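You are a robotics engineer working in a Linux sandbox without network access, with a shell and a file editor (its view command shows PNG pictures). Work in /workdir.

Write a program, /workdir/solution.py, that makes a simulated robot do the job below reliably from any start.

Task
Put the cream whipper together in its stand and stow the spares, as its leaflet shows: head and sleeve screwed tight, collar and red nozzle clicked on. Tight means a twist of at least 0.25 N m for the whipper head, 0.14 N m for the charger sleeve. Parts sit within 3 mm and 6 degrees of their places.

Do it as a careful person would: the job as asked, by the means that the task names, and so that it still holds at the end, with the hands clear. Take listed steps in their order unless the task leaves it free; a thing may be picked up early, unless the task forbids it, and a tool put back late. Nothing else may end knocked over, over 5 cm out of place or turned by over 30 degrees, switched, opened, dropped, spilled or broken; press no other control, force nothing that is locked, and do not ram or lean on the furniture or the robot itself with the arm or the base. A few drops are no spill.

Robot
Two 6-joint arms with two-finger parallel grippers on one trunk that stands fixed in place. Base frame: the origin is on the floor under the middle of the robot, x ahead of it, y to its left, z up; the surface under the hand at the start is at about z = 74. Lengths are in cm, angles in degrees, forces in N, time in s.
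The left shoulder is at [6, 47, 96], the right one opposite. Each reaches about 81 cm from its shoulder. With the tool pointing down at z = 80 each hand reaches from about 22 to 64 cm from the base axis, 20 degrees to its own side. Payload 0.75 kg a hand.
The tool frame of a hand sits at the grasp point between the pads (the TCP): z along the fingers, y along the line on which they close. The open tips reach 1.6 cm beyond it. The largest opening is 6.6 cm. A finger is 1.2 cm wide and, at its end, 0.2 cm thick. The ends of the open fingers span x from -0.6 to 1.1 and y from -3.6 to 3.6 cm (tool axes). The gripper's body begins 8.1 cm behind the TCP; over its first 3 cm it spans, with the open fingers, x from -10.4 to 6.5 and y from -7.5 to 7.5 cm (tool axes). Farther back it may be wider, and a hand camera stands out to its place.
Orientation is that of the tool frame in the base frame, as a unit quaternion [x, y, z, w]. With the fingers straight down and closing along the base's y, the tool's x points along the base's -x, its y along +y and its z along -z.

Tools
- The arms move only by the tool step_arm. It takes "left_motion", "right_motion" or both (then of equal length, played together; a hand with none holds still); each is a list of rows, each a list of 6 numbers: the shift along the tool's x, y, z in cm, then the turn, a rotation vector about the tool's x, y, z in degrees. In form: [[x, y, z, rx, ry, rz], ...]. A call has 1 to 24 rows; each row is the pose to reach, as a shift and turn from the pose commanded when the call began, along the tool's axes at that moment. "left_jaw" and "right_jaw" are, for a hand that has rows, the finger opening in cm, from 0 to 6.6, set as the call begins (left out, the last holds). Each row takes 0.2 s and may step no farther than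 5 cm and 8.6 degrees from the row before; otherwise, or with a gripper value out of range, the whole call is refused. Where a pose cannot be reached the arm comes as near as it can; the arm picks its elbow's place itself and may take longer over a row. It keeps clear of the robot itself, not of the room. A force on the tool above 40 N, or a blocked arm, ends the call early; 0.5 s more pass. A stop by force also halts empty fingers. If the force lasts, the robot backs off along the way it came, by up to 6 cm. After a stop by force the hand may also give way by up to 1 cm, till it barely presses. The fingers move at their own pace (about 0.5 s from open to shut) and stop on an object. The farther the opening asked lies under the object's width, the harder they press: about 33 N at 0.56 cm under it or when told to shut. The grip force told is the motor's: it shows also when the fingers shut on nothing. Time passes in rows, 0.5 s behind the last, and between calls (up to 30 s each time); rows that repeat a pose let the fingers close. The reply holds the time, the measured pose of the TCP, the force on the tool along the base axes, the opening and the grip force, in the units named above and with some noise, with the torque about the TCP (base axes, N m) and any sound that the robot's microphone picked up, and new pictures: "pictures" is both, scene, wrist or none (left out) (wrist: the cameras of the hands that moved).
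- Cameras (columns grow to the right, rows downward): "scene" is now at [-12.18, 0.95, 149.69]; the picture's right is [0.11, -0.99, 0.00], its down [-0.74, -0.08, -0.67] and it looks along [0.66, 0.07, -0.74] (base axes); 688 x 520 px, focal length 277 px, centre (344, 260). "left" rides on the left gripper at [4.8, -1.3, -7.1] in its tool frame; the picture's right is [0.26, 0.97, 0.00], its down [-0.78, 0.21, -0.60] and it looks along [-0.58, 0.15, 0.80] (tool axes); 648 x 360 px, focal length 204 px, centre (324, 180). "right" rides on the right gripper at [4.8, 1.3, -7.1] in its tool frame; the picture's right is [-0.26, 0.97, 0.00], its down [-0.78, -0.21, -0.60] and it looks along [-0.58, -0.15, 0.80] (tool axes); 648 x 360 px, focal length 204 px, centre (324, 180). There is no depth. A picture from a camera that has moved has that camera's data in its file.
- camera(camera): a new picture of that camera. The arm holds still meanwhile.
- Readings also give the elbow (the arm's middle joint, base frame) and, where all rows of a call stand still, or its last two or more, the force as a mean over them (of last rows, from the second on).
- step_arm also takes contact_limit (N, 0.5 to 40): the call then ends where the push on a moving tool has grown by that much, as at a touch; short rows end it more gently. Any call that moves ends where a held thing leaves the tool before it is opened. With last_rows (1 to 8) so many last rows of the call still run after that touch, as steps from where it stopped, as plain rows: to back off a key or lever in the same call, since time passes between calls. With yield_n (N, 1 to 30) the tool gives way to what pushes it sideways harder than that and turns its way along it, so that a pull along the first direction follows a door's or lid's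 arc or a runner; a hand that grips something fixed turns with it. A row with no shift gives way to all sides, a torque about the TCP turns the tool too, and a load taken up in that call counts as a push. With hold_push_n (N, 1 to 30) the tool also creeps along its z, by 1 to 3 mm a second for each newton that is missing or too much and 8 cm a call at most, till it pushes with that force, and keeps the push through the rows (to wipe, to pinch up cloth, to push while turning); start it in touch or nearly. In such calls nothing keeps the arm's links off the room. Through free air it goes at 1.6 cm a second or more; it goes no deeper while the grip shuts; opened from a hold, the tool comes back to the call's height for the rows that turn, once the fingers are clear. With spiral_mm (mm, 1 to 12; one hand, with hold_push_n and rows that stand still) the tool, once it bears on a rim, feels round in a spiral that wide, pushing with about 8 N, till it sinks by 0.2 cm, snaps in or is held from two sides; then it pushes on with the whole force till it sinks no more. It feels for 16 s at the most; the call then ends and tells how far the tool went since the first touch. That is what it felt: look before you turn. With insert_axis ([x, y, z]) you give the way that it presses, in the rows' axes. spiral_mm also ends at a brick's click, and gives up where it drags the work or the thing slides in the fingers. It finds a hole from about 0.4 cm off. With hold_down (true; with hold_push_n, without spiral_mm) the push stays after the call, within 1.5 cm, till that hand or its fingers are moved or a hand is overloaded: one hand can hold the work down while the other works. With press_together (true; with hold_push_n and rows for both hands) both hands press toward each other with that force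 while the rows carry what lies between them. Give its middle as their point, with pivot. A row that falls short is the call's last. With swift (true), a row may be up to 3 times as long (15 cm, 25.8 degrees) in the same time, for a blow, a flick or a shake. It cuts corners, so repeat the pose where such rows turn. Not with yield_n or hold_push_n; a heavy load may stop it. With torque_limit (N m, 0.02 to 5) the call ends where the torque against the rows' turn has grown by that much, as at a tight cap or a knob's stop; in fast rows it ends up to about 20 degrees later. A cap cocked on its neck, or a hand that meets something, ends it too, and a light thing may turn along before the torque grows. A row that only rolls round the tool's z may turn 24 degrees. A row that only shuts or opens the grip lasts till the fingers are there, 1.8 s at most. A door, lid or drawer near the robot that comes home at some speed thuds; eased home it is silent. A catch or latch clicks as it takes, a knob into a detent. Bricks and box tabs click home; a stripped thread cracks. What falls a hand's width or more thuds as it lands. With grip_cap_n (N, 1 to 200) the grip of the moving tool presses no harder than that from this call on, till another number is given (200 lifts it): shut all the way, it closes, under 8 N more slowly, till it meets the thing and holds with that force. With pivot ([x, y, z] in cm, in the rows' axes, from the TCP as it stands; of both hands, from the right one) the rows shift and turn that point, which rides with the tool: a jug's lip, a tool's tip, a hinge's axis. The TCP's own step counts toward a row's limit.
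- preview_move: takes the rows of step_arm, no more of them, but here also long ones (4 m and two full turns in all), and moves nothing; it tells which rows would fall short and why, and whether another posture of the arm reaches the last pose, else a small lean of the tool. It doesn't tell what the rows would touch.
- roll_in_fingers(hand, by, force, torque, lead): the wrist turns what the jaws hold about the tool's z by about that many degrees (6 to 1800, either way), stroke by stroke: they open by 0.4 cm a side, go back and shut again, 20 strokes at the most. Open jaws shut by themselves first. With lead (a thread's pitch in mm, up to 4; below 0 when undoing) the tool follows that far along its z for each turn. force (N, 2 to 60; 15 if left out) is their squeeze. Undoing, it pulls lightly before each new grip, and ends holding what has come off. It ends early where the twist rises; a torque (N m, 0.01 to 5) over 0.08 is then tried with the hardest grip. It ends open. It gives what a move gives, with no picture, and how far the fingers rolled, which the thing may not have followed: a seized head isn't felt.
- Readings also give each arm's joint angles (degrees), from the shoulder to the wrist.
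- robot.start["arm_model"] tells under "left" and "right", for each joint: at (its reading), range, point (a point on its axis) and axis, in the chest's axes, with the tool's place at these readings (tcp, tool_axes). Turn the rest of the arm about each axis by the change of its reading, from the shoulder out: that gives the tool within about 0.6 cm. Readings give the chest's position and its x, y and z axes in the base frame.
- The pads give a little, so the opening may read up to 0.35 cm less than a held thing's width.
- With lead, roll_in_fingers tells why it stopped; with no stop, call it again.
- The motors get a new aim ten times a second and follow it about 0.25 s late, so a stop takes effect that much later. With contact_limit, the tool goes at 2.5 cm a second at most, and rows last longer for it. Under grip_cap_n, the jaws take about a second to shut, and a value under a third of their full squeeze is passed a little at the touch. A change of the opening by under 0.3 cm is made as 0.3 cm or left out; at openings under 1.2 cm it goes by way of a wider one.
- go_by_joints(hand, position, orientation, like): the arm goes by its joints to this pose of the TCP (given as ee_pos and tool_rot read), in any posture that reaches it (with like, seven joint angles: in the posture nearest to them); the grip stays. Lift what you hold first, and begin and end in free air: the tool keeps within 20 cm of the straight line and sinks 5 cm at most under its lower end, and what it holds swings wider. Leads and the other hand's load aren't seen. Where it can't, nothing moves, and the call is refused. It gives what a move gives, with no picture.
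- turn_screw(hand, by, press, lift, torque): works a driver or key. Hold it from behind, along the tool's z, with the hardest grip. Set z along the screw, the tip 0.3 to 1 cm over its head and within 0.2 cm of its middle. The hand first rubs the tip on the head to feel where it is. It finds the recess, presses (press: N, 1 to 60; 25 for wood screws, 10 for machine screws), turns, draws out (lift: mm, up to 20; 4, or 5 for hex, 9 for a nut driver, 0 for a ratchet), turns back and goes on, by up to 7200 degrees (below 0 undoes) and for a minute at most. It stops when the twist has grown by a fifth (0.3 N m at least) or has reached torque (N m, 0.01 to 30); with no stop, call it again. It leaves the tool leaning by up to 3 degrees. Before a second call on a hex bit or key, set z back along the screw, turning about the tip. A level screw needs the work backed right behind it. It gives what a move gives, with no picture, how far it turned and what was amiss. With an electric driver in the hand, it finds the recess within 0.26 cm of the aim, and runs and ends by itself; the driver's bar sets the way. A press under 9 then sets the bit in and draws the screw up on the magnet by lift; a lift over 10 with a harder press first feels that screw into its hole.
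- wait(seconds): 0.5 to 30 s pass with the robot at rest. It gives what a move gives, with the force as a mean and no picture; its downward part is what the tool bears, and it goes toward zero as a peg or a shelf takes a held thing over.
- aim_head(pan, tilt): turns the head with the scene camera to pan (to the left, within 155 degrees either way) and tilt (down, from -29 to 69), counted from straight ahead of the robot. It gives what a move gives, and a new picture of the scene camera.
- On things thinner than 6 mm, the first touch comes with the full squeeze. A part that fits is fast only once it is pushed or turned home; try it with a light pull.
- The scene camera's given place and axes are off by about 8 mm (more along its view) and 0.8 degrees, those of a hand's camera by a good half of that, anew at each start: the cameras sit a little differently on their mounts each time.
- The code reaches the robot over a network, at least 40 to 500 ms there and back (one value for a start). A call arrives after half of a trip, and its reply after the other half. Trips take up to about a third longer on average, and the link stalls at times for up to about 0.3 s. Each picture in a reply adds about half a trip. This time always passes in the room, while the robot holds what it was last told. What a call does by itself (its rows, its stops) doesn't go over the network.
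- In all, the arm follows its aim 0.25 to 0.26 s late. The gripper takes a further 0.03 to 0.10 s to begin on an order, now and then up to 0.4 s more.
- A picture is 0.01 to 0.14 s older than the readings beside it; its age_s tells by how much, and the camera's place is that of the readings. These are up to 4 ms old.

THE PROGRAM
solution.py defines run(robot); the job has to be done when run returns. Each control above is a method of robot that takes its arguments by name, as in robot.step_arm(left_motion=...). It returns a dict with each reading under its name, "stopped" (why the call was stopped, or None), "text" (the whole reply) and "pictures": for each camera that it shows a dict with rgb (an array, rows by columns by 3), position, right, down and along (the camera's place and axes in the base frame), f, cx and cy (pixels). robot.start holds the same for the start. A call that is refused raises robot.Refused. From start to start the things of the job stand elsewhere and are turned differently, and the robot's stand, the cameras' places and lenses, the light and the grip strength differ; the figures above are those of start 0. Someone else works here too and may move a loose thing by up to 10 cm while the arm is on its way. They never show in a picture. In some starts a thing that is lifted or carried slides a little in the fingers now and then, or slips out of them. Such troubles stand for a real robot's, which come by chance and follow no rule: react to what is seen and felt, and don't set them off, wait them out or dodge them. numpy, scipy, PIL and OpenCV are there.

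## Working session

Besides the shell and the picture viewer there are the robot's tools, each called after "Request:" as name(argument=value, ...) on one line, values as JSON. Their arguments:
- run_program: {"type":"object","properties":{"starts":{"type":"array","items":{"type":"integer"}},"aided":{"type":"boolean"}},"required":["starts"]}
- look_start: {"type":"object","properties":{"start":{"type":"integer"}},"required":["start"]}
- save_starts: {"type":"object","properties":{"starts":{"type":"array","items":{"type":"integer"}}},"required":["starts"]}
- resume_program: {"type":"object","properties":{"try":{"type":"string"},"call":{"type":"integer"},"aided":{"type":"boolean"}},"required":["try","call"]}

Start 0 reads:
t: 0.0
left_ee_pos: [36.51, 20.37, 104.09]
left_tool_rot: [0.001, 1.0, 0.008, -0.009]
left_force: [-0.3, 0.0, 0.2]
left_ft_torque: [0.0, -0.06, -0.01]
left_opening: 6.6
left_grasp_force: 0.1
left_joint angles: [41.1, 9.8, 0.0, 81.1, 0.0, 90.5, 41.0]
left_elbow: [14.28, 39.79, 124.5]
right_ee_pos: [26.86, -10.65, 106.96]
right_tool_rot: [-0.003, 1.0, -0.009, -0.006]
right_force: [0.8, 0.0, 0.3]
right_ft_torque: [-0.01, 0.0, -0.01]
right_opening: 6.6
right_grasp_force: 0.0
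right_joint angles: [60.1, 12.9, 0.0, 71.3, 0.1, 97.1, 59.8]
right_elbow: [12.22, -36.19, 123.89]
chest position: [0.02, -0.01, 96.0]
chest axes: [[1.0, 0.0, 0.0], [0.0, 1.0, 0.0], [0.0, 0.0, 1.0]]
head pan, tilt: [6.4, 48.1]
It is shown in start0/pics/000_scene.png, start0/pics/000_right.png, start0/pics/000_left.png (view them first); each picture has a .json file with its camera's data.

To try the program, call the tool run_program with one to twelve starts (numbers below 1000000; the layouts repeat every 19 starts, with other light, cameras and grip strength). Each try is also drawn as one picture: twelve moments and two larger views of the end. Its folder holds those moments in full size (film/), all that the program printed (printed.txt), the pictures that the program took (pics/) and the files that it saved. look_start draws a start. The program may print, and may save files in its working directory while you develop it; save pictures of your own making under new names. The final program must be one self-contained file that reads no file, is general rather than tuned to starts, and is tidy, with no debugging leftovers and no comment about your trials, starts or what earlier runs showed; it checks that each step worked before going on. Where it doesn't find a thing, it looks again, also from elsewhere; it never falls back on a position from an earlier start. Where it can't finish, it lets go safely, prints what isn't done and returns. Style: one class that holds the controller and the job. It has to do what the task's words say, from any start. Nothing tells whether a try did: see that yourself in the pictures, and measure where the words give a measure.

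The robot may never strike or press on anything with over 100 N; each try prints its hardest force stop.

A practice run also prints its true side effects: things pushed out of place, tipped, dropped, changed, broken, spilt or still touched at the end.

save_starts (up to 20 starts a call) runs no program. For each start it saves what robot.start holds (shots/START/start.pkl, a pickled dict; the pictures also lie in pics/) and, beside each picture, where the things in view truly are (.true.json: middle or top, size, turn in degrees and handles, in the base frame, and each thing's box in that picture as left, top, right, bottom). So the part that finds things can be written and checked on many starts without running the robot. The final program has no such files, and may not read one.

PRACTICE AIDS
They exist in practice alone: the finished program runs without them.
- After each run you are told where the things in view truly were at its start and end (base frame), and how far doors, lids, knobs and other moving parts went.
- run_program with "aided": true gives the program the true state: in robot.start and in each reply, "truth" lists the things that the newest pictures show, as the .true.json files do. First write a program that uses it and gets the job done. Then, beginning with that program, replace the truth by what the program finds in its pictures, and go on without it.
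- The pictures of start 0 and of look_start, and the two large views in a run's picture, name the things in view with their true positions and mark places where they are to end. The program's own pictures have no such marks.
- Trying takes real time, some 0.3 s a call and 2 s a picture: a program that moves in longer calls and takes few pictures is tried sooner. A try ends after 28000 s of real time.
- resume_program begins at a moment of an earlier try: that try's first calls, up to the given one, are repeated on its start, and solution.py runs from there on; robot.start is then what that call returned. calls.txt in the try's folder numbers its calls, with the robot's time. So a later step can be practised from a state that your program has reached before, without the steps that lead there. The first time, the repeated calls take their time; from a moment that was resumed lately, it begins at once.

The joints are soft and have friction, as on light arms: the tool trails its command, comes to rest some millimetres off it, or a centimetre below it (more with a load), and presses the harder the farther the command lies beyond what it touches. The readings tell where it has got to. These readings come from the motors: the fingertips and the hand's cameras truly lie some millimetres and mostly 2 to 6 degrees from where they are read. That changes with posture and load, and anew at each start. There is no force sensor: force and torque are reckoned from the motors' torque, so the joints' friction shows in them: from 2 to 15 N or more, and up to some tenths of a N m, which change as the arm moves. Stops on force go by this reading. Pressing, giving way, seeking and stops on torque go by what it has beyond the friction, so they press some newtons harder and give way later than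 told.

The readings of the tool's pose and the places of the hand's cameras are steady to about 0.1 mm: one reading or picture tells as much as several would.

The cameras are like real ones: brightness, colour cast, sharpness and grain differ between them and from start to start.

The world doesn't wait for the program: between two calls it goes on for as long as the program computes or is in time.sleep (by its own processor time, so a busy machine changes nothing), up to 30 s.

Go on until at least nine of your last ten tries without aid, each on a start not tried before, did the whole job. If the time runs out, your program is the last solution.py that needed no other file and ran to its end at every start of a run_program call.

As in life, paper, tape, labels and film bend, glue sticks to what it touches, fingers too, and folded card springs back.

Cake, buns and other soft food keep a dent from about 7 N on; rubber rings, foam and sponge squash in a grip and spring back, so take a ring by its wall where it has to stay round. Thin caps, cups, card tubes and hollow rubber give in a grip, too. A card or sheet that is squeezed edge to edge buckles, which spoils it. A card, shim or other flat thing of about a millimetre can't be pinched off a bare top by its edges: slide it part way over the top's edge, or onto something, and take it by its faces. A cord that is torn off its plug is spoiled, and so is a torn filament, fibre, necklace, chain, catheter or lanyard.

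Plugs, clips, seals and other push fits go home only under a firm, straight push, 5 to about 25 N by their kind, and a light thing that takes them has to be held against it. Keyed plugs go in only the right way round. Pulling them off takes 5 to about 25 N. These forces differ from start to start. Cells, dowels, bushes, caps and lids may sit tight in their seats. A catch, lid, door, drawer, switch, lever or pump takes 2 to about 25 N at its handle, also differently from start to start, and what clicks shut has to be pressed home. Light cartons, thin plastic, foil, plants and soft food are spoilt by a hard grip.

```bash
cd /workdir; ls -laR . | head -50; cat start0/pics/*.json; nproc; free -g
```

```text
.:
total 16
drwxr-xr-x  4 agent agent 4096 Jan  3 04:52 .
drwxr-xr-x 22 root  root  4096 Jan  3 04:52 ..
drwxr-xr-x  2 agent agent 4096 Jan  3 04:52 pics
drwxr-xr-x  3 agent agent 4096 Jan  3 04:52 start0

./pics:
total 8
drwxr-xr-x 2 agent agent 4096 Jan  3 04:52 .
drwxr-xr-x 4 agent agent 4096 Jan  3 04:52 ..

./start0:
total 12
drwxr-xr-x 3 agent agent 4096 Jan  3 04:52 .
drwxr-xr-x 4 agent agent 4096 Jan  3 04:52 ..
drwxr-xr-x 2 agent agent 4096 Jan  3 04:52 pics

./start0/pics:
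total 1024
drwxr-xr-x 2 agent agent   4096 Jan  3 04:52 .
drwxr-xr-x 3 agent agent   4096 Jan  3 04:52 ..
-rw-r--r-- 1 agent agent    195 Jan  1  1970 000_left.json
-rw-r--r-- 1 agent agent 297442 Jan  1  1970 000_left.png
-rw-r--r-- 1 agent agent    196 Jan  1  1970 000_right.json
-rw-r--r-- 1 agent agent 293343 Jan  1  1970 000_right.png
-rw-r--r-- 1 agent agent    193 Jan  1  1970 000_scene.json
-rw-r--r-- 1 agent agent 431555 Jan  1  1970 000_scene.png
{"position": [31.81, 18.98, 111.18], "right": [-0.2548, 0.9668, 0.0199], "down": [0.7871, 0.1954, 0.585], "along": [0.5617, 0.1648, -0.8108], "f": 204.5, "cx": 324.0, "cy": 180.0, "age_s": 0.021}{"position": [22.11, -9.17, 114.2], "right": [0.2503, 0.968, -0.0223], "down": [0.7847, -0.1893, 0.5904], "along": [0.5672, -0.1653, -0.8068], "f": 204.5, "cx": 324.0, "cy": 180.0, "age_s": 0.016}{"position": [-12.18, 0.95, 149.69], "right": [0.111, -0.9938, 0.0], "down": [-0.7394, -0.0826, -0.6681], "along": [0.664, 0.0742, -0.744], "f": 277.4, "cx": 344.0, "cy": 260.0, "age_s": 0.036}2
               total        used        free      shared  buff/cache   available
Mem:               3           0           3           0           0           3
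Swap:              0           0           0
```

View /workdir/start0/pics/000_scene.png

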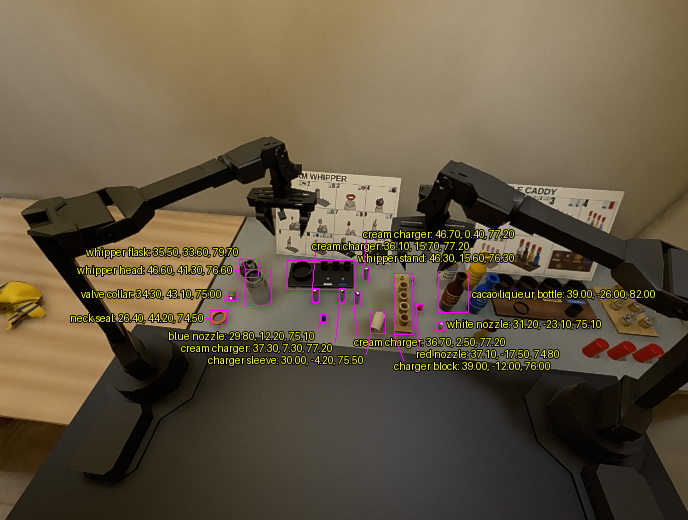

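View /workdir/start0/pics/000_right.png

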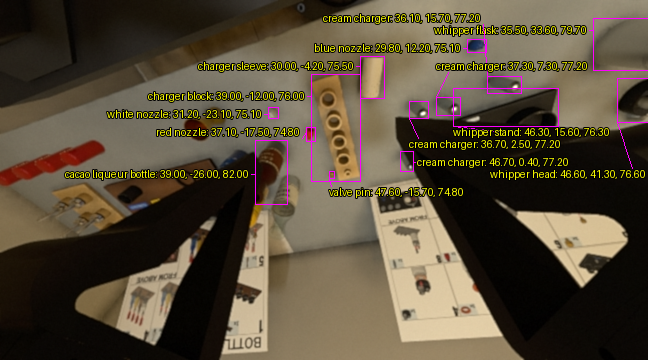

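View /workdir/start0/pics/000_left.png

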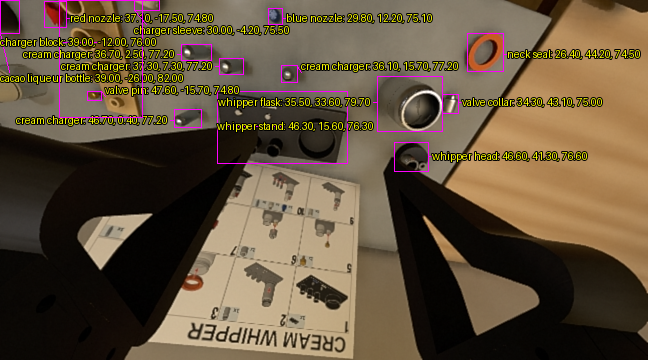

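Request:
save_starts(starts=[0,1,2,3,4,5,6,7,8,9,10,11,12,13,14,15,16,17,18])

```text
shots/0: start.pkl, pics/000_scene.true.json, pics/000_right.true.json, pics/000_left.true.json
shots/1: start.pkl, pics/000_scene.true.json, pics/000_right.true.json, pics/000_left.true.json
shots/2: start.pkl, pics/000_scene.true.json, pics/000_right.true.json, pics/000_left.true.json
shots/3: start.pkl, pics/000_scene.true.json, pics/000_right.true.json, pics/000_left.true.json
shots/4: start.pkl, pics/000_scene.true.json, pics/000_right.true.json, pics/000_left.true.json
shots/5: start.pkl, pics/000_scene.true.json, pics/000_right.true.json, pics/000_left.true.json
shots/6: start.pkl, pics/000_scene.true.json, pics/000_right.true.json, pics/000_left.true.json
shots/7: start.pkl, pics/000_scene.true.json, pics/000_right.true.json, pics/000_left.true.json
shots/8: start.pkl, pics/000_scene.true.json, pics/000_right.true.json, pics/000_left.true.json
shots/9: start.pkl, pics/000_scene.true.json, pics/000_right.true.json, pics/000_left.true.json
shots/10: start.pkl, pics/000_scene.true.json, pics/000_right.true.json, pics/000_left.true.json
shots/11: start.pkl, pics/000_scene.true.json, pics/000_right.true.json, pics/000_left.true.json
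shots/12: start.pkl, pics/000_scene.true.json, pics/000_right.true.json, pics/000_left.true.json
shots/13: start.pkl, pics/000_scene.true.json, pics/000_right.true.json, pics/000_left.true.json
shots/14: start.pkl, pics/000_scene.true.json, pics/000_right.true.json, pics/000_left.true.json
shots/15: start.pkl, pics/000_scene.true.json, pics/000_right.true.json, pics/000_left.true.json
shots/16: start.pkl, pics/000_scene.true.json, pics/000_right.true.json, pics/000_left.true.json
shots/17: start.pkl, pics/000_scene.true.json, pics/000_right.true.json, pics/000_left.true.json
shots/18: start.pkl, pics/000_scene.true.json, pics/000_right.true.json, pics/000_left.true.json
```

Request:
look_start(start=1)

```text
t: 0.0
left_ee_pos: [37.46, 18.4, 99.11]
left_tool_rot: [0.001, 1.0, 0.007, -0.009]
left_force: [-0.3, -0.7, 0.1]
left_ft_torque: [0.01, -0.03, -0.01]
left_opening: 6.6
left_grasp_force: 0.1
left_joint angles: [42.2, 14.6, 0.0, 83.9, 0.1, 82.8, 42.1]
left_elbow: [15.82, 37.99, 123.51]
right_ee_pos: [39.19, -14.21, 95.17]
right_tool_rot: [-0.004, 1.0, -0.008, -0.008]
right_force: [-0.4, -0.1, -0.7]
right_ft_torque: [0.02, 0.01, 0.0]
right_opening: 6.6
right_grasp_force: 0.0
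right_joint angles: [44.7, 24.1, 0.0, 77.1, 0.0, 80.1, 44.3]
right_elbow: [18.61, -34.59, 121.0]
chest position: [-0.0, -0.01, 96.01]
chest axes: [[1.0, 0.0004, 0.0], [-0.0004, 1.0, 0.0], [0.0, 0.0, 1.0]]
head pan, tilt: [-0.2, 54.6]
pictures: runs/002_start1/pics/000_scene.png, runs/002_start1/pics/000_right.png, runs/002_start1/pics/000_left.png
```

```bash
cd /workdir; ls -R shots/0; cat shots/0/pics/000_scene.true.json; echo; python3 -c "
import pickle
s=pickle.load(open('shots/0/start.pkl','rb'))
for k,v in s.items():
    if k!='pictures': print(k,':',v)
for k,v in s['pictures'].items(): print(k,{a:(b if a!='rgb' else b.shape) for a,b in v.items()})
"; python3 -V; pip list 2>/dev/null
```

```text
shots/0:
pics
start.pkl

shots/0/pics:
000_left.json
000_left.png
000_left.true.json
000_right.json
000_right.png
000_right.true.json
000_scene.json
000_scene.png
000_scene.true.json
{"time_s": 0.0, "things": [{"name": "whipper stand", "centre": [46.3, 15.6, 76.3], "size": [22.4, 10.4, 4.6], "yaw": -85.0, "tilt": 0, "foot_top_z": [74.0, 78.6], "box": [287, 260, 354, 289]}, {"name": "whipper flask", "centre": [35.5, 33.6, 79.7], "size": [6.0, 6.0, 11.5], "yaw": 44.0, "tilt": 0, "foot_top_z": [74.0, 85.5], "box": [245, 269, 271, 305]}, {"name": "neck seal", "centre": [26.4, 44.2, 74.5], "size": [5.0, 5.0, 1.1], "yaw": -22.0, "tilt": 0, "foot_top_z": [74.0, 75.1], "box": [210, 310, 227, 325]}, {"name": "valve pin", "centre": [47.6, -15.7, 74.8], "size": [1.2, 1.2, 1.7], "yaw": 91.0, "tilt": 0, "foot_top_z": [74.0, 75.7]}, {"name": "white nozzle", "centre": [31.2, -23.1, 75.1], "size": [1.7, 1.7, 2.2], "yaw": 123.0, "tilt": 0, "foot_top_z": [74.0, 76.2], "box": [437, 322, 443, 330]}, {"name": "blue nozzle", "centre": [29.8, 12.2, 75.1], "size": [1.7, 1.7, 2.2], "yaw": 81.0, "tilt":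 0, "foot_top_z": [74.0, 76.2], "box": [321, 314, 326, 322]}, {"name": "cream charger", "centre": [36.7, 2.5, 77.2], "size": [1.8, 1.8, 6.5], "yaw": -155.0, "tilt": 0, "foot_top_z": [74.0, 80.5], "box": [354, 291, 360, 305]}, {"name": "cream charger", "centre": [36.1, 15.7, 77.2], "size": [1.8, 1.8, 6.5], "yaw": 180.0, "tilt": 0, "foot_top_z": [74.0, 80.5], "box": [312, 288, 319, 302]}, {"name": "cream charger", "centre": [37.3, 7.3, 77.2], "size": [1.8, 1.8, 6.5], "yaw": 10.0, "tilt": 0, "foot_top_z": [74.0, 80.5], "box": [339, 288, 345, 302]}, {"name": "cream charger", "centre": [46.7, 0.4, 77.2], "size": [1.8, 1.8, 6.5], "yaw": -176.0, "tilt": 0, "foot_top_z": [74.0, 80.5], "box": [363, 267, 369, 281]}, {"name": "whipper head", "centre": [46.6, 41.3, 76.6], "size": [6.0, 7.8, 5.2], "yaw": -95.0, "tilt": 0, "foot_top_z": [74.0, 79.2], "box": [239, 259, 258, 277]}, {"name": "valve collar", "centre": [34.3, 43.1, 75.0], "size": [2.1, 2.1, 2.8], "yaw": -149.0, "tilt": 90, "foot_top_z": [74.0, 76.1], "box": [228, 291, 236, 300]}, {"name": "red nozzle", "centre": [37.1, -17.5, 74.8], "size": [1.7, 1.7, 2.2], "yaw": -27.0, "tilt": 105, "foot_top_z": [73.7, 75.9], "box": [416, 304, 423, 311]}, {"name": "charger sleeve", "centre": [30.0, -4.2, 75.5], "size": [3.1, 3.1, 6.0], "yaw": 164.0, "tilt": 90, "foot_top_z": [74.0, 77.1], "box": [370, 311, 385, 333]}, {"name": "cacao liqueur bottle", "centre": [39.0, -26.0, 82.0], "size": [4.8, 4.8, 16.0], "yaw": -90.0, "tilt": 0, "foot_top_z": [74.0, 90.0], "box": [438, 271, 468, 312]}, {"name": "charger block", "centre": [39.0, -12.0, 76.0], "size": [5.0, 22.0, 4.0], "yaw": -90.0, "tilt": 0, "foot_top_z": [74.0, 78.0], "box": [394, 273, 412, 334]}]}
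stopped : None
text : t: 0.0
left_ee_pos: [36.51, 20.37, 104.09]
left_tool_rot: [0.001, 1.0, 0.008, -0.009]
left_force: [-0.3, 0.0, 0.2]
left_ft_torque: [0.0, -0.06, -0.01]
left_opening: 6.6
left_grasp_force: 0.1
left_joint angles: [41.1, 9.8, 0.0, 81.1, 0.0, 90.5, 41.0]
left_elbow: [14.28, 39.79, 124.5]
right_ee_pos: [26.86, -10.65, 106.96]
right_tool_rot: [-0.003, 1.0, -0.009, -0.006]
right_force: [0.8, 0.0, 0.3]
right_ft_torque: [-0.01, 0.0, -0.01]
right_opening: 6.6
right_grasp_force: 0.0
right_joint angles: [60.1, 12.9, 0.0, 71.3, 0.1, 97.1, 59.8]
right_elbow: [12.22, -36.19, 123.89]
chest position: [0.02, -0.01, 96.0]
chest axes: [[1.0, 0.0, 0.0], [0.0, 1.0, 0.0], [0.0, 0.0, 1.0]]
head pan, tilt: [6.4, 48.1]
t : 0.0
left_ee_pos : [36.51, 20.37, 104.09]
left_tool_rot : [0.001, 1.0, 0.008, -0.009]
left_force : [-0.3, 0.0, 0.2]
left_ft_torque : [0.0, -0.06, -0.01]
left_opening : 6.6
left_grasp_force : 0.1
left_joint angles : [41.1, 9.8, 0.0, 81.1, 0.0, 90.5, 41.0]
left_elbow : [14.28, 39.79, 124.5]
right_ee_pos : [26.86, -10.65, 106.96]
right_tool_rot : [-0.003, 1.0, -0.009, -0.006]
right_force : [0.8, 0.0, 0.3]
right_ft_torque : [-0.01, 0.0, -0.01]
right_opening : 6.6
right_grasp_force : 0.0
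right_joint angles : [60.1, 12.9, 0.0, 71.3, 0.1, 97.1, 59.8]
right_elbow : [12.22, -36.19, 123.89]
chest position : [0.02, -0.01, 96.0]
chest axes : [[1.0, 0.0, 0.0], [0.0, 1.0, 0.0], [0.0, 0.0, 1.0]]
head pan, tilt : [6.4, 48.1]
arm_model : {'left': {'at': [41.12, 9.84, 0.0, 81.09, -0.02, 90.47, 40.97], 'range': [[-175.0, 175.0], [-104.0, 70.0], [0.0, 0.0], [2.0, 178.0], [-175.0, 175.0], [-105.0, 126.0], [-175.0, 175.0]], 'point': [[6.0, 47.0, -4.81], [6.0, 47.0, 0.0], [6.0, 47.0, 0.0], [14.28, 39.77, 28.54], [29.35, 26.62, 28.22], [36.88, 20.04, 28.05], [36.69, 20.22, 17.58]], 'axis': [[0.0, 0.0, -1.0], [0.6576, 0.7533, 0.0], [0.0, 0.0, 0.0], [0.6576, 0.7533, 0.0], [-0.7532, 0.6575, 0.0163], [0.6576, 0.7533, 0.0004], [0.0182, -0.0164, 0.9997]], 'slides': [False, False, False, False, False, False, False], 'tcp': [36.52, 20.37, 8.08], 'tool_axes': [[-0.9998, 0.0017, 0.0174], [0.002, 0.9999, 0.0164], [-0.0174, 0.0164, -0.9997]]}, 'right': {'at': [60.11, 12.9, 0.0, 71.33, 0.07, 97.08, 59.79], 'range': [[-175.0, 175.0], [-104.0, 70.0], [0.0, 0.0], [2.0, 178.0], [-175.0, 175.0], [-105.0, 126.0], [-175.0, 175.0]], 'point': [[6.0, -47.0, -4.8], [6.0, -47.0, 0.0], [6.0, -47.0, 0.0], [12.23, -36.16, 27.91], [22.15, -18.91, 29.92], [27.1, -10.28, 30.93], [26.97, -10.48, 20.46]], 'axis': [[0.0, 0.0, 1.0], [-0.867, 0.4983, 0.0], [0.0, 0.0, 0.0], [-0.867, 0.4983, 0.0], [0.4958, 0.8626, 0.1006], [-0.8671, 0.4982, 0.0012], [-0.0125, -0.0192, -0.9997]], 'slides': [False, False, False, False, False, False, False], 'tcp': [26.86, -10.66, 10.96], 'tool_axes': [[-0.9999, -0.005, 0.0118], [-0.0052, 0.9998, -0.0191], [-0.0117, -0.0192, -0.9997]]}}
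scene {'position': array([-12.18,   0.95, 149.69]), 'right': array([ 0.111 , -0.9938,  0.    ]), 'down': array([-0.7394, -0.0826, -0.6681]), 'along': array([ 0.664 ,  0.0742, -0.744 ]), 'f': 277.4, 'cx': 344.0, 'cy': 260.0, 'age_s': 0.036, 'rgb': (520, 688, 3)}
right {'position': array([ 22.11,  -9.17, 114.2 ]), 'right': array([ 0.2503,  0.968 , -0.0223]), 'down': array([ 0.7847, -0.1893,  0.5904]), 'along': array([ 0.5672, -0.1653, -0.8068]), 'f': 204.5, 'cx': 324.0, 'cy': 180.0, 'age_s': 0.016, 'rgb': (360, 648, 3)}
left {'position': array([ 31.81,  18.98, 111.18]), 'right': array([-0.2548,  0.9668,  0.0199]), 'down': array([0.7871, 0.1954, 0.585 ]), 'along': array([ 0.5617,  0.1648, -0.8108]), 'f': 204.5, 'cx': 324.0, 'cy': 180.0, 'age_s': 0.021, 'rgb': (360, 648, 3)}
Python 3.13.15
```

View /workdir/runs/002_start1/pics/000_scene.png

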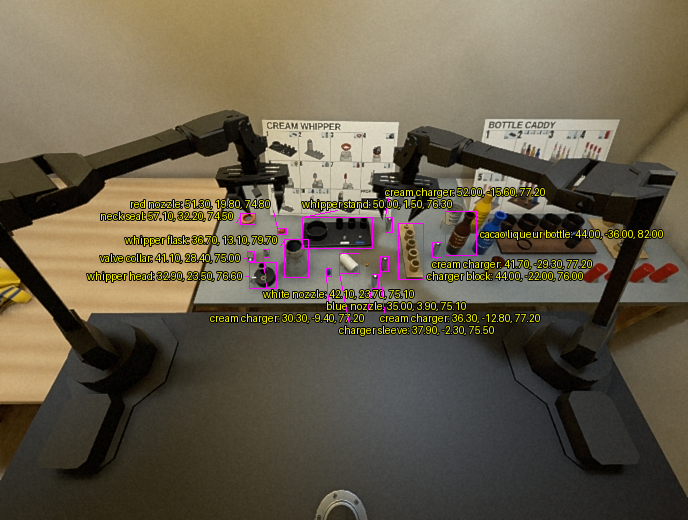

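```bash
cd /workdir; cat > /tmp/tab.py <<'E'
import json,glob
for s in range(19):
    th={}
    for c in ['scene','left','right']:
        for t in json.load(open(f'shots/{s}/pics/000_{c}.true.json'))['things']:
            th[(t['name'],tuple(t['centre']))]=t
    print('--- start',s)
    for k in sorted(th):
        t=th[k]; print('  ',t['name'],t['centre'],t['size'],'yaw',t['yaw'],'tilt',t['tilt'],t['foot_top_z'],{a:b for a,b in t.items() if a not in ('name','centre','size','yaw','tilt','foot_top_z','box')} or '')
E
python3 /tmp/tab.py | head -120; python3 -c "
import cv2,scipy,numpy,PIL;print(cv2.__version__,scipy.__version__,numpy.__version__,PIL.__version__)
import pkgutil;print([m.name for m in pkgutil.iter_modules() if 'site-packages' in str(m.module_finder)])"; which gcc g++ cc clang
```

```text
--- start 0
   blue nozzle [29.8, 12.2, 75.1] [1.7, 1.7, 2.2] yaw 81.0 tilt 0 [74.0, 76.2] 
   cacao liqueur bottle [39.0, -26.0, 82.0] [4.8, 4.8, 16.0] yaw -90.0 tilt 0 [74.0, 90.0] 
   charger block [39.0, -12.0, 76.0] [5.0, 22.0, 4.0] yaw -90.0 tilt 0 [74.0, 78.0] 
   charger sleeve [30.0, -4.2, 75.5] [3.1, 3.1, 6.0] yaw 164.0 tilt 90 [74.0, 77.1] 
   cream charger [36.1, 15.7, 77.2] [1.8, 1.8, 6.5] yaw 180.0 tilt 0 [74.0, 80.5] 
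   cream charger [36.7, 2.5, 77.2] [1.8, 1.8, 6.5] yaw -155.0 tilt 0 [74.0, 80.5] 
   cream charger [37.3, 7.3, 77.2] [1.8, 1.8, 6.5] yaw 10.0 tilt 0 [74.0, 80.5] 
   cream charger [46.7, 0.4, 77.2] [1.8, 1.8, 6.5] yaw -176.0 tilt 0 [74.0, 80.5] 
   neck seal [26.4, 44.2, 74.5] [5.0, 5.0, 1.1] yaw -22.0 tilt 0 [74.0, 75.1] 
   red nozzle [37.1, -17.5, 74.8] [1.7, 1.7, 2.2] yaw -27.0 tilt 105 [73.7, 75.9] 
   valve collar [34.3, 43.1, 75.0] [2.1, 2.1, 2.8] yaw -149.0 tilt 90 [74.0, 76.1] 
   valve pin [47.6, -15.7, 74.8] [1.2, 1.2, 1.7] yaw 91.0 tilt 0 [74.0, 75.7] 
   whipper flask [35.5, 33.6, 79.7] [6.0, 6.0, 11.5] yaw 44.0 tilt 0 [74.0, 85.5] 
   whipper head [46.6, 41.3, 76.6] [6.0, 7.8, 5.2] yaw -95.0 tilt 0 [74.0, 79.2] 
   whipper stand [46.3, 15.6, 76.3] [22.4, 10.4, 4.6] yaw -85.0 tilt 0 [74.0, 78.6] 
   white nozzle [31.2, -23.1, 75.1] [1.7, 1.7, 2.2] yaw 123.0 tilt 0 [74.0, 76.2] 
--- start 1
   blue nozzle [35.0, 3.9, 75.1] [1.7, 1.7, 2.2] yaw 137.0 tilt 0 [74.0, 76.2] 
   cacao liqueur bottle [44.0, -36.0, 82.0] [4.8, 4.8, 16.0] yaw -90.0 tilt 0 [74.0, 90.0] 
   charger block [44.0, -22.0, 76.0] [5.0, 22.0, 4.0] yaw -90.0 tilt 0 [74.0, 78.0] 
   charger sleeve [37.9, -2.3, 75.5] [3.1, 3.1, 6.0] yaw 39.0 tilt 90 [74.0, 77.1] 
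   cream charger [30.3, -9.4, 77.2] [1.8, 1.8, 6.5] yaw 18.0 tilt 0 [74.0, 80.5] 
   cream charger [36.3, -12.8, 77.2] [1.8, 1.8, 6.5] yaw -53.0 tilt 0 [74.0, 80.5] 
   cream charger [41.7, -29.3, 77.2] [1.8, 1.8, 6.5] yaw 159.0 tilt 0 [74.0, 80.5] 
   cream charger [52.0, -15.6, 77.2] [1.8, 1.8, 6.5] yaw 58.0 tilt 0 [74.0, 80.5] 
   neck seal [57.1, 32.2, 74.5] [5.0, 5.0, 1.1] yaw 169.0 tilt 0 [74.0, 75.1] 
   red nozzle [51.3, 19.8, 74.8] [1.7, 1.7, 2.2] yaw 93.0 tilt 105 [73.7, 75.9] 
   valve collar [41.1, 28.4, 75.0] [2.1, 2.1, 2.8] yaw 26.0 tilt 90 [74.0, 76.1] 
   valve pin [37.5, -7.9, 74.8] [1.2, 1.2, 1.7] yaw -145.0 tilt 0 [74.0, 75.7] 
   whipper flask [36.7, 13.1, 79.7] [6.0, 6.0, 11.5] yaw -156.0 tilt 0 [74.0, 85.5] 
   whipper head [32.9, 23.5, 76.6] [6.0, 7.8, 5.2] yaw 10.0 tilt 0 [74.0, 79.2] 
   whipper stand [50.0, 1.5, 76.3] [22.4, 10.4, 4.6] yaw -88.0 tilt 0 [74.0, 78.6] 
   white nozzle [42.1, 23.7, 75.1] [1.7, 1.7, 2.2] yaw -76.0 tilt 0 [74.0, 76.2] 
--- start 2
   blue nozzle [45.5, -17.3, 75.1] [1.7, 1.7, 2.2] yaw -20.0 tilt 0 [74.0, 76.2] 
   cacao liqueur bottle [39.0, -41.0, 82.0] [4.8, 4.8, 16.0] yaw -90.0 tilt 0 [74.0, 90.0] 
   charger block [39.0, -27.0, 76.0] [5.0, 22.0, 4.0] yaw -90.0 tilt 0 [74.0, 78.0] 
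   charger sleeve [36.9, -1.6, 75.5] [3.1, 3.1, 6.0] yaw 160.0 tilt 90 [74.0, 77.1] 
   cream charger [29.0, -2.6, 77.2] [1.8, 1.8, 6.5] yaw 144.0 tilt 0 [74.0, 80.5] 
   cream charger [30.0, -15.6, 77.2] [1.8, 1.8, 6.5] yaw 41.0 tilt 0 [74.0, 80.5] 
   cream charger [34.4, -9.8, 77.2] [1.8, 1.8, 6.5] yaw 21.0 tilt 0 [74.0, 80.5] 
   cream charger [37.2, -33.0, 77.2] [1.8, 1.8, 6.5] yaw 159.0 tilt 0 [74.0, 80.5] 
   neck seal [31.8, 11.8, 74.5] [5.0, 5.0, 1.1] yaw 49.0 tilt 0 [74.0, 75.1] 
   red nozzle [25.8, 24.2, 74.8] [1.7, 1.7, 2.2] yaw -109.0 tilt 105 [73.7, 75.9] 
   valve collar [44.1, 29.4, 75.0] [2.1, 2.1, 2.8] yaw -165.0 tilt 90 [74.0, 76.1] 
   valve pin [37.5, -16.5, 74.8] [1.2, 1.2, 1.7] yaw -154.0 tilt 0 [74.0, 75.7] 
   whipper flask [43.6, 18.4, 79.7] [6.0, 6.0, 11.5] yaw 176.0 tilt 0 [74.0, 85.5] 
   whipper head [52.5, 29.5, 76.6] [6.0, 7.8, 5.2] yaw 139.0 tilt 0 [74.0, 79.2] 
   whipper stand [47.6, 2.2, 76.3] [22.4, 10.4, 4.6] yaw -91.0 tilt 0 [74.0, 78.6] 
   white nozzle [44.1, -33.9, 75.1] [1.7, 1.7, 2.2] yaw 94.0 tilt 0 [74.0, 76.2] 
--- start 3
   blue nozzle [48.8, 32.5, 75.1] [1.7, 1.7, 2.2] yaw -121.0 tilt 0 [74.0, 76.2] 
   cacao liqueur bottle [39.0, -31.0, 82.0] [4.8, 4.8, 16.0] yaw -90.0 tilt 0 [74.0, 90.0] 
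   charger block [39.0, -17.0, 76.0] [5.0, 22.0, 4.0] yaw -90.0 tilt 0 [74.0, 78.0] 
   charger sleeve [37.8, 26.4, 75.5] [3.1, 3.1, 6.0] yaw 81.0 tilt 90 [74.0, 77.1] 
   cream charger [25.1, -10.5, 77.2] [1.8, 1.8, 6.5] yaw 44.0 tilt 0 [74.0, 80.5] 
   cream charger [29.1, 21.2, 77.2] [1.8, 1.8, 6.5] yaw -27.0 tilt 0 [74.0, 80.5] 
   cream charger [32.0, -8.9, 77.2] [1.8, 1.8, 6.5] yaw 79.0 tilt 0 [74.0, 80.5] 
   cream charger [41.4, 18.9, 77.2] [1.8, 1.8, 6.5] yaw 25.0 tilt 0 [74.0, 80.5] 
   neck seal [28.8, 13.5, 74.5] [5.0, 5.0, 1.1] yaw -163.0 tilt 0 [74.0, 75.1] 
   red nozzle [28.3, -2.2, 74.8] [1.7, 1.7, 2.2] yaw -2.0 tilt 105 [73.7, 75.9] 
   valve collar [29.5, 2.5, 75.0] [2.1, 2.1, 2.8] yaw 144.0 tilt 90 [74.0, 76.1] 
   valve pin [54.3, -17.5, 74.8] [1.2, 1.2, 1.7] yaw -56.0 tilt 0 [74.0, 75.7] 
   whipper flask [46.4, 25.8, 79.7] [6.0, 6.0, 11.5] yaw 112.0 tilt 0 [74.0, 85.5] 
   whipper head [29.2, 39.3, 76.6] [6.0, 7.8, 5.2] yaw 26.0 tilt 0 [74.0, 79.2] 
   whipper stand [40.0, 3.0, 76.3] [22.4, 10.4, 4.6] yaw -91.0 tilt 0 [74.0, 78.6] 
   white nozzle [28.2, 30.0, 75.1] [1.7, 1.7, 2.2] yaw -81.0 tilt 0 [74.0, 76.2] 
--- start 4
   blue nozzle [53.4, 30.1, 75.1] [1.7, 1.7, 2.2] yaw 75.0 tilt 0 [74.0, 76.2] 
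   cacao liqueur bottle [44.0, -31.0, 82.0] [4.8, 4.8, 16.0] yaw -90.0 tilt 0 [74.0, 90.0] 
   charger block [44.0, -17.0, 76.0] [5.0, 22.0, 4.0] yaw -90.0 tilt 0 [74.0, 78.0] 
   charger sleeve [33.3, 11.5, 75.5] [3.1, 3.1, 6.0] yaw -112.0 tilt 90 [74.0, 77.1] 
   cream charger [34.8, -11.9, 77.2] [1.8, 1.8, 6.5] yaw -142.0 tilt 0 [74.0, 80.5] 
   cream charger [48.0, -24.0, 77.2] [1.8, 1.8, 6.5] yaw -151.0 tilt 0 [74.0, 80.5] 
   cream charger [53.0, -10.6, 77.2] [1.8, 1.8, 6.5] yaw 77.0 tilt 0 [74.0, 80.5] 
   cream charger [60.4, -26.6, 77.2] [1.8, 1.8, 6.5] yaw 73.0 tilt 0 [74.0, 80.5] 
   neck seal [43.1, 23.5, 74.5] [5.0, 5.0, 1.1] yaw 8.0 tilt 0 [74.0, 75.1] 
   red nozzle [48.5, 22.6, 74.8] [1.7, 1.7, 2.2] yaw -167.0 tilt 105 [73.7, 75.9] 
   valve collar [55.7, 23.6, 75.0] [2.1, 2.1, 2.8] yaw -146.0 tilt 90 [74.0, 76.1] 
   whipper flask [55.6, 36.1, 79.7] [6.0, 6.0, 11.5] yaw -87.0 tilt 0 [74.0, 85.5] 
   whipper head [33.0, 34.0, 76.6] [6.0, 7.8, 5.2] yaw -132.0 tilt 0 [74.0, 79.2] 
   whipper stand [49.2, 5.5, 76.3] [22.4, 10.4, 4.6] yaw 109.0 tilt 0 [74.0, 78.6] 
   white nozzle [31.1, -24.1, 75.1] [1.7, 1.7, 2.2] yaw -63.0 tilt 0 [74.0, 76.2] 
   white rum bottle [53.0, -31.0, 82.0] [4.8, 4.8, 16.0] yaw -90.0 tilt 0 [74.0, 90.0] 
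--- start 5
   blue nozzle [40.0, -2.3, 75.1] [1.7, 1.7, 2.2] yaw -151.0 tilt 0 [74.0, 76.2] 
   cacao liqueur bottle [44.0, -36.0, 82.0] [4.8, 4.8, 16.0] yaw -90.0 tilt 0 [74.0, 90.0] 
   charger sleeve [38.5, -15.6, 75.5] [3.1, 3.1, 6.0] yaw -96.0 tilt 90 [74.0, 77.1] 
   cream charger [27.0, -11.5, 77.2] [1.8, 1.8, 6.5] yaw -134.0 tilt 0 [74.0, 80.5] 
   cream charger [42.5, 13.0, 77.2] [1.8, 1.8, 6.5] yaw -144.0 tilt 0 [74.0, 80.5] 
   cream charger [44.7, -13.5, 77.2] [1.8, 1.8, 6.5] yaw -81.0 tilt 0 [74.0, 80.5] 
   cream charger [65.1, -20.3, 78.2] [1.8, 1.8, 6.5] yaw 111.0 tilt 0 [75.0, 81.5] 
   neck seal [34.4, 18.4, 74.5] [5.0, 5.0, 1.1] yaw -25.0 tilt 0 [74.0, 75.1] 
   red nozzle [33.3, -27.9, 74.8] [1.7, 1.7, 2.2] yaw 84.0 tilt 105 [73.7, 75.9] 
   valve collar [31.0, 11.0, 75.0] [2.1, 2.1, 2.8] yaw 70.0 tilt 90 [74.0, 76.1] 
   valve pin [33.5, -8.4, 74.8] [1.2, 1.2, 1.7] yaw -167.0 tilt 0 [74.0, 75.7] 
   whipper flask [49.7, 25.1, 79.7] [6.0, 6.0, 11.5] yaw 136.0 tilt 0 [74.0, 85.5] 
   whipper head [36.1, 34.2, 76.6] [6.0, 7.8, 5.2] yaw -138.0 tilt 0 [74.0, 79.2] 
   whipper stand [51.3, 6.3, 76.3] [22.4, 10.4, 4.6] yaw -91.0 tilt 0 [74.0, 78.6] 
   white nozzle [54.2, -12.8, 75.1] [1.7, 1.7, 2.2] yaw 19.0 tilt 0 [74.0, 76.2] 
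   white rum bottle [53.0, -36.0, 82.0] [4.8, 4.8, 16.0] yaw -90.0 tilt 0 [74.0, 90.0] 
--- start 6
   blue nozzle [40.8, 20.4, 75.1] [1.7, 1.7, 2.2] yaw 19.0 tilt 0 [74.0, 76.2] 
   cacao liqueur bottle [44.0, -36.0, 82.0] [4.8, 4.8, 16.0] yaw -90.0 tilt 0 [74.0, 90.0] 
   charger block [41.4, -20.7, 76.0] [5.0, 22.0, 4.0] yaw -89.0 tilt 0 [74.0, 78.0] 
   charger sleeve [33.0, -7.5, 75.5] [3.1, 3.1, 6.0] yaw -119.0 tilt 90 [74.0, 77.1] 
   cream charger [30.8, -20.8, 78.2] [1.8, 1.8, 6.5] yaw 110.0 tilt 0 [75.0, 81.5] 
   cream charger [32.7, -30.9, 77.2] [1.8, 1.8, 6.5] yaw 142.0 tilt 0 [74.0, 80.5] 
   cream charger [52.2, 10.7, 77.2] [1.8, 1.8, 6.5] yaw -130.0 tilt 0 [74.0, 80.5] 
   cream charger [54.9, -14.8, 77.2] [1.8, 1.8, 6.5] yaw -107.0 tilt 0 [74.0, 80.5] 
   neck seal [54.3, 35.1, 74.5] [5.0, 5.0, 1.1] yaw -72.0 tilt 0 [74.0, 75.1] 
   red nozzle [32.9, 14.7, 74.8] [1.7, 1.7, 2.2] yaw -167.0 tilt 105 [73.7, 75.9] 
   valve collar [42.1, 29.2, 75.0] [2.1, 2.1, 2.8] yaw -83.0 tilt 90 [74.0, 76.1] 
   valve pin [37.3, -26.4, 74.8] [1.2, 1.2, 1.7] yaw -51.0 tilt 0 [74.0, 75.7] 
   whipper flask [51.8, 23.1, 79.7] [6.0, 6.0, 11.5] yaw -45.0 tilt 0 [74.0, 85.5] 
   whipper head [32.1, 28.4, 76.6] [6.0, 7.8, 5.2] yaw 11.0 tilt 0 [74.0, 79.2] 
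   whipper stand [43.1, 5.8, 76.3] [22.4, 10.4, 4.6] yaw -89.0 tilt 0 [74.0, 78.6] 
   white nozzle [50.1, -14.1, 75.1] [1.7, 1.7, 2.2] yaw -60.0 tilt 0 [74.0, 76.2] 
--- start 7
4.12.0 1.16.1 2.3.5 12.3.0
['OpenGL', 'PIL', 'absl', 'etils', 'fsspec', 'glfw', 'importlib_resources', 'mujoco', 'numpy', 'scipy', 'typing_extensions', 'zipp']Traceback (most recent call last):
  File "/tmp/tab.py", line 9, in <module>
    t=th[k]; print('  ',t['name'],t['centre'],t['size'],'yaw',t['yaw'],'tilt',t['tilt'],t['foot_top_z'],{a:b for a,b in t.items() if a not in ('name','centre','size','yaw','tilt','foot_top_z','box')} or '')
             ~~~~~^^^^^^^^^^^^^^^^^^^^^^^^^^^^^^^^^^^^^^^^^^^^^^^^^^^^^^^^^^^^^^^^^^^^^^^^^^^^^^^^^^^^^^^^^^^^^^^^^^^^^^^^^^^^^^^^^^^^^^^^^^^^^^^^^^^^^^^^^^^^^^^^^^^^^^^^^^^^^^^^^^^^^^^^^^^^^^^^^^^^^^^^^^^^
BrokenPipeError: [Errno 32] Broken pipe
which: no gcc in (/usr/local/sbin:/usr/local/bin:/usr/sbin:/usr/bin:/sbin:/bin)
which: no g++ in (/usr/local/sbin:/usr/local/bin:/usr/sbin:/usr/bin:/sbin:/bin)
which: no cc in (/usr/local/sbin:/usr/local/bin:/usr/sbin:/usr/bin:/sbin:/bin)
which: no clang in (/usr/local/sbin:/usr/local/bin:/usr/sbin:/usr/bin:/sbin:/bin)
```

```bash
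cd /workdir; mkdir -p dev; cat > dev/layouts.py <<'E'
import json,glob,cv2,numpy as np
tiles=[]
col={'blue nozzle':(255,0,0),'red nozzle':(0,0,255),'white nozzle':(255,255,255),'cream charger':(0,255,0),'neck seal':(0,128,255),'valve pin':(0,255,255),'valve collar':(255,0,255),'charger sleeve':(255,255,0),'whipper head':(60,60,60),'whipper flask':(200,200,200),'whipper stand':(0,0,0),'charger block':(60,130,180)}
S=5
def px(x,y): return (int((55-y)*S),int((72-x)*S))
for s in range(19):
    th={}
    for c in ['scene','left','right']:
        for t in json.load(open(f'shots/{s}/pics/000_{c}.true.json'))['things']:
            th[(t['name'],tuple(t['centre']))]=t
    im=np.full((52*S,102*S,3),120,np.uint8)
    for t in th.values():
        x,y,z=t['centre'];a=np.radians(t['yaw']);sx,sy,sz=t['size']
        if t['tilt']>45: sx=sz
        if t['name']=='charger block': pass
        R=np.array([[np.cos(a),-np.sin(a)],[np.sin(a),np.cos(a)]])
        P=np.array([[1,1],[1,-1],[-1,-1],[-1,1]])*[sx/2,sy/2]@R.T+[x,y]
        c=col.get(t['name'],(30,60,90))
        if abs(sx-sy)<.1: cv2.circle(im,px(x,y),int(sx/2*S),c,-1)
        else: cv2.fillPoly(im,[np.array([px(*p) for p in P])],c)
        if t['name']=='whipper stand': cv2.circle(im,px(*(R@[-6.5,0]+[x,y])),15,(90,90,90),2); print(s,t['centre'],t['yaw'],len(th),[ (u['name'],u['centre'],u['tilt']) for u in th.values() if u['foot_top_z'][0]>74.2 or ('nozzle' in u['name'] and u['name'][0]!='r' and u['tilt']) or (u['name']=='red nozzle' and u['tilt']!=105) or (u['name'] in('valve collar','charger sleeve') and u['tilt']!=90)])
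    cv2.putText(im,str(s),(5,20),0,.7,(0,0,0),2);cv2.line(im,px(20,0),px(72,0),(140,140,140),1)
    cv2.rectangle(im,(0,0),(102*S-1,52*S-1),(0,0,0),1)
    tiles.append(im)
tiles.append(tiles[0]*0)
cv2.imwrite('/tmp/lay.png',np.vstack([np.hstack(tiles[i:i+4]) for i in range(0,20,4)]))
E
python3 dev/layouts.py
```

```text
0 [46.3, 15.6, 76.3] -85.0 16 []
1 [50.0, 1.5, 76.3] -88.0 16 []
2 [47.6, 2.2, 76.3] -91.0 16 []
3 [40.0, 3.0, 76.3] -91.0 16 []
4 [49.2, 5.5, 76.3] 109.0 16 []
5 [51.3, 6.3, 76.3] -91.0 16 [('cream charger', [65.1, -20.3, 78.2], 0)]
6 [43.1, 5.8, 76.3] -89.0 16 [('cream charger', [30.8, -20.8, 78.2], 0)]
7 [51.3, 11.3, 76.3] 77.0 16 []
8 [49.6, 9.8, 76.3] -95.0 16 []
9 [43.5, 4.2, 76.3] 83.0 16 []
10 [50.0, 15.5, 76.3] -90.0 16 []
11 [52.2, 14.7, 76.3] -89.0 16 []
12 [50.8, 11.4, 76.3] -92.0 16 []
13 [51.6, 3.1, 76.3] -86.0 16 []
14 [47.1, 8.6, 76.3] -84.0 16 []
15 [52.7, 1.7, 76.3] -90.0 16 [('valve pin', [42.9, -24.4, 75.8], 0)]
16 [50.8, 1.6, 76.3] -92.0 16 []
17 [49.8, 15.9, 76.3] -77.0 16 []
18 [48.9, 12.3, 76.3] -89.0 16 []
```

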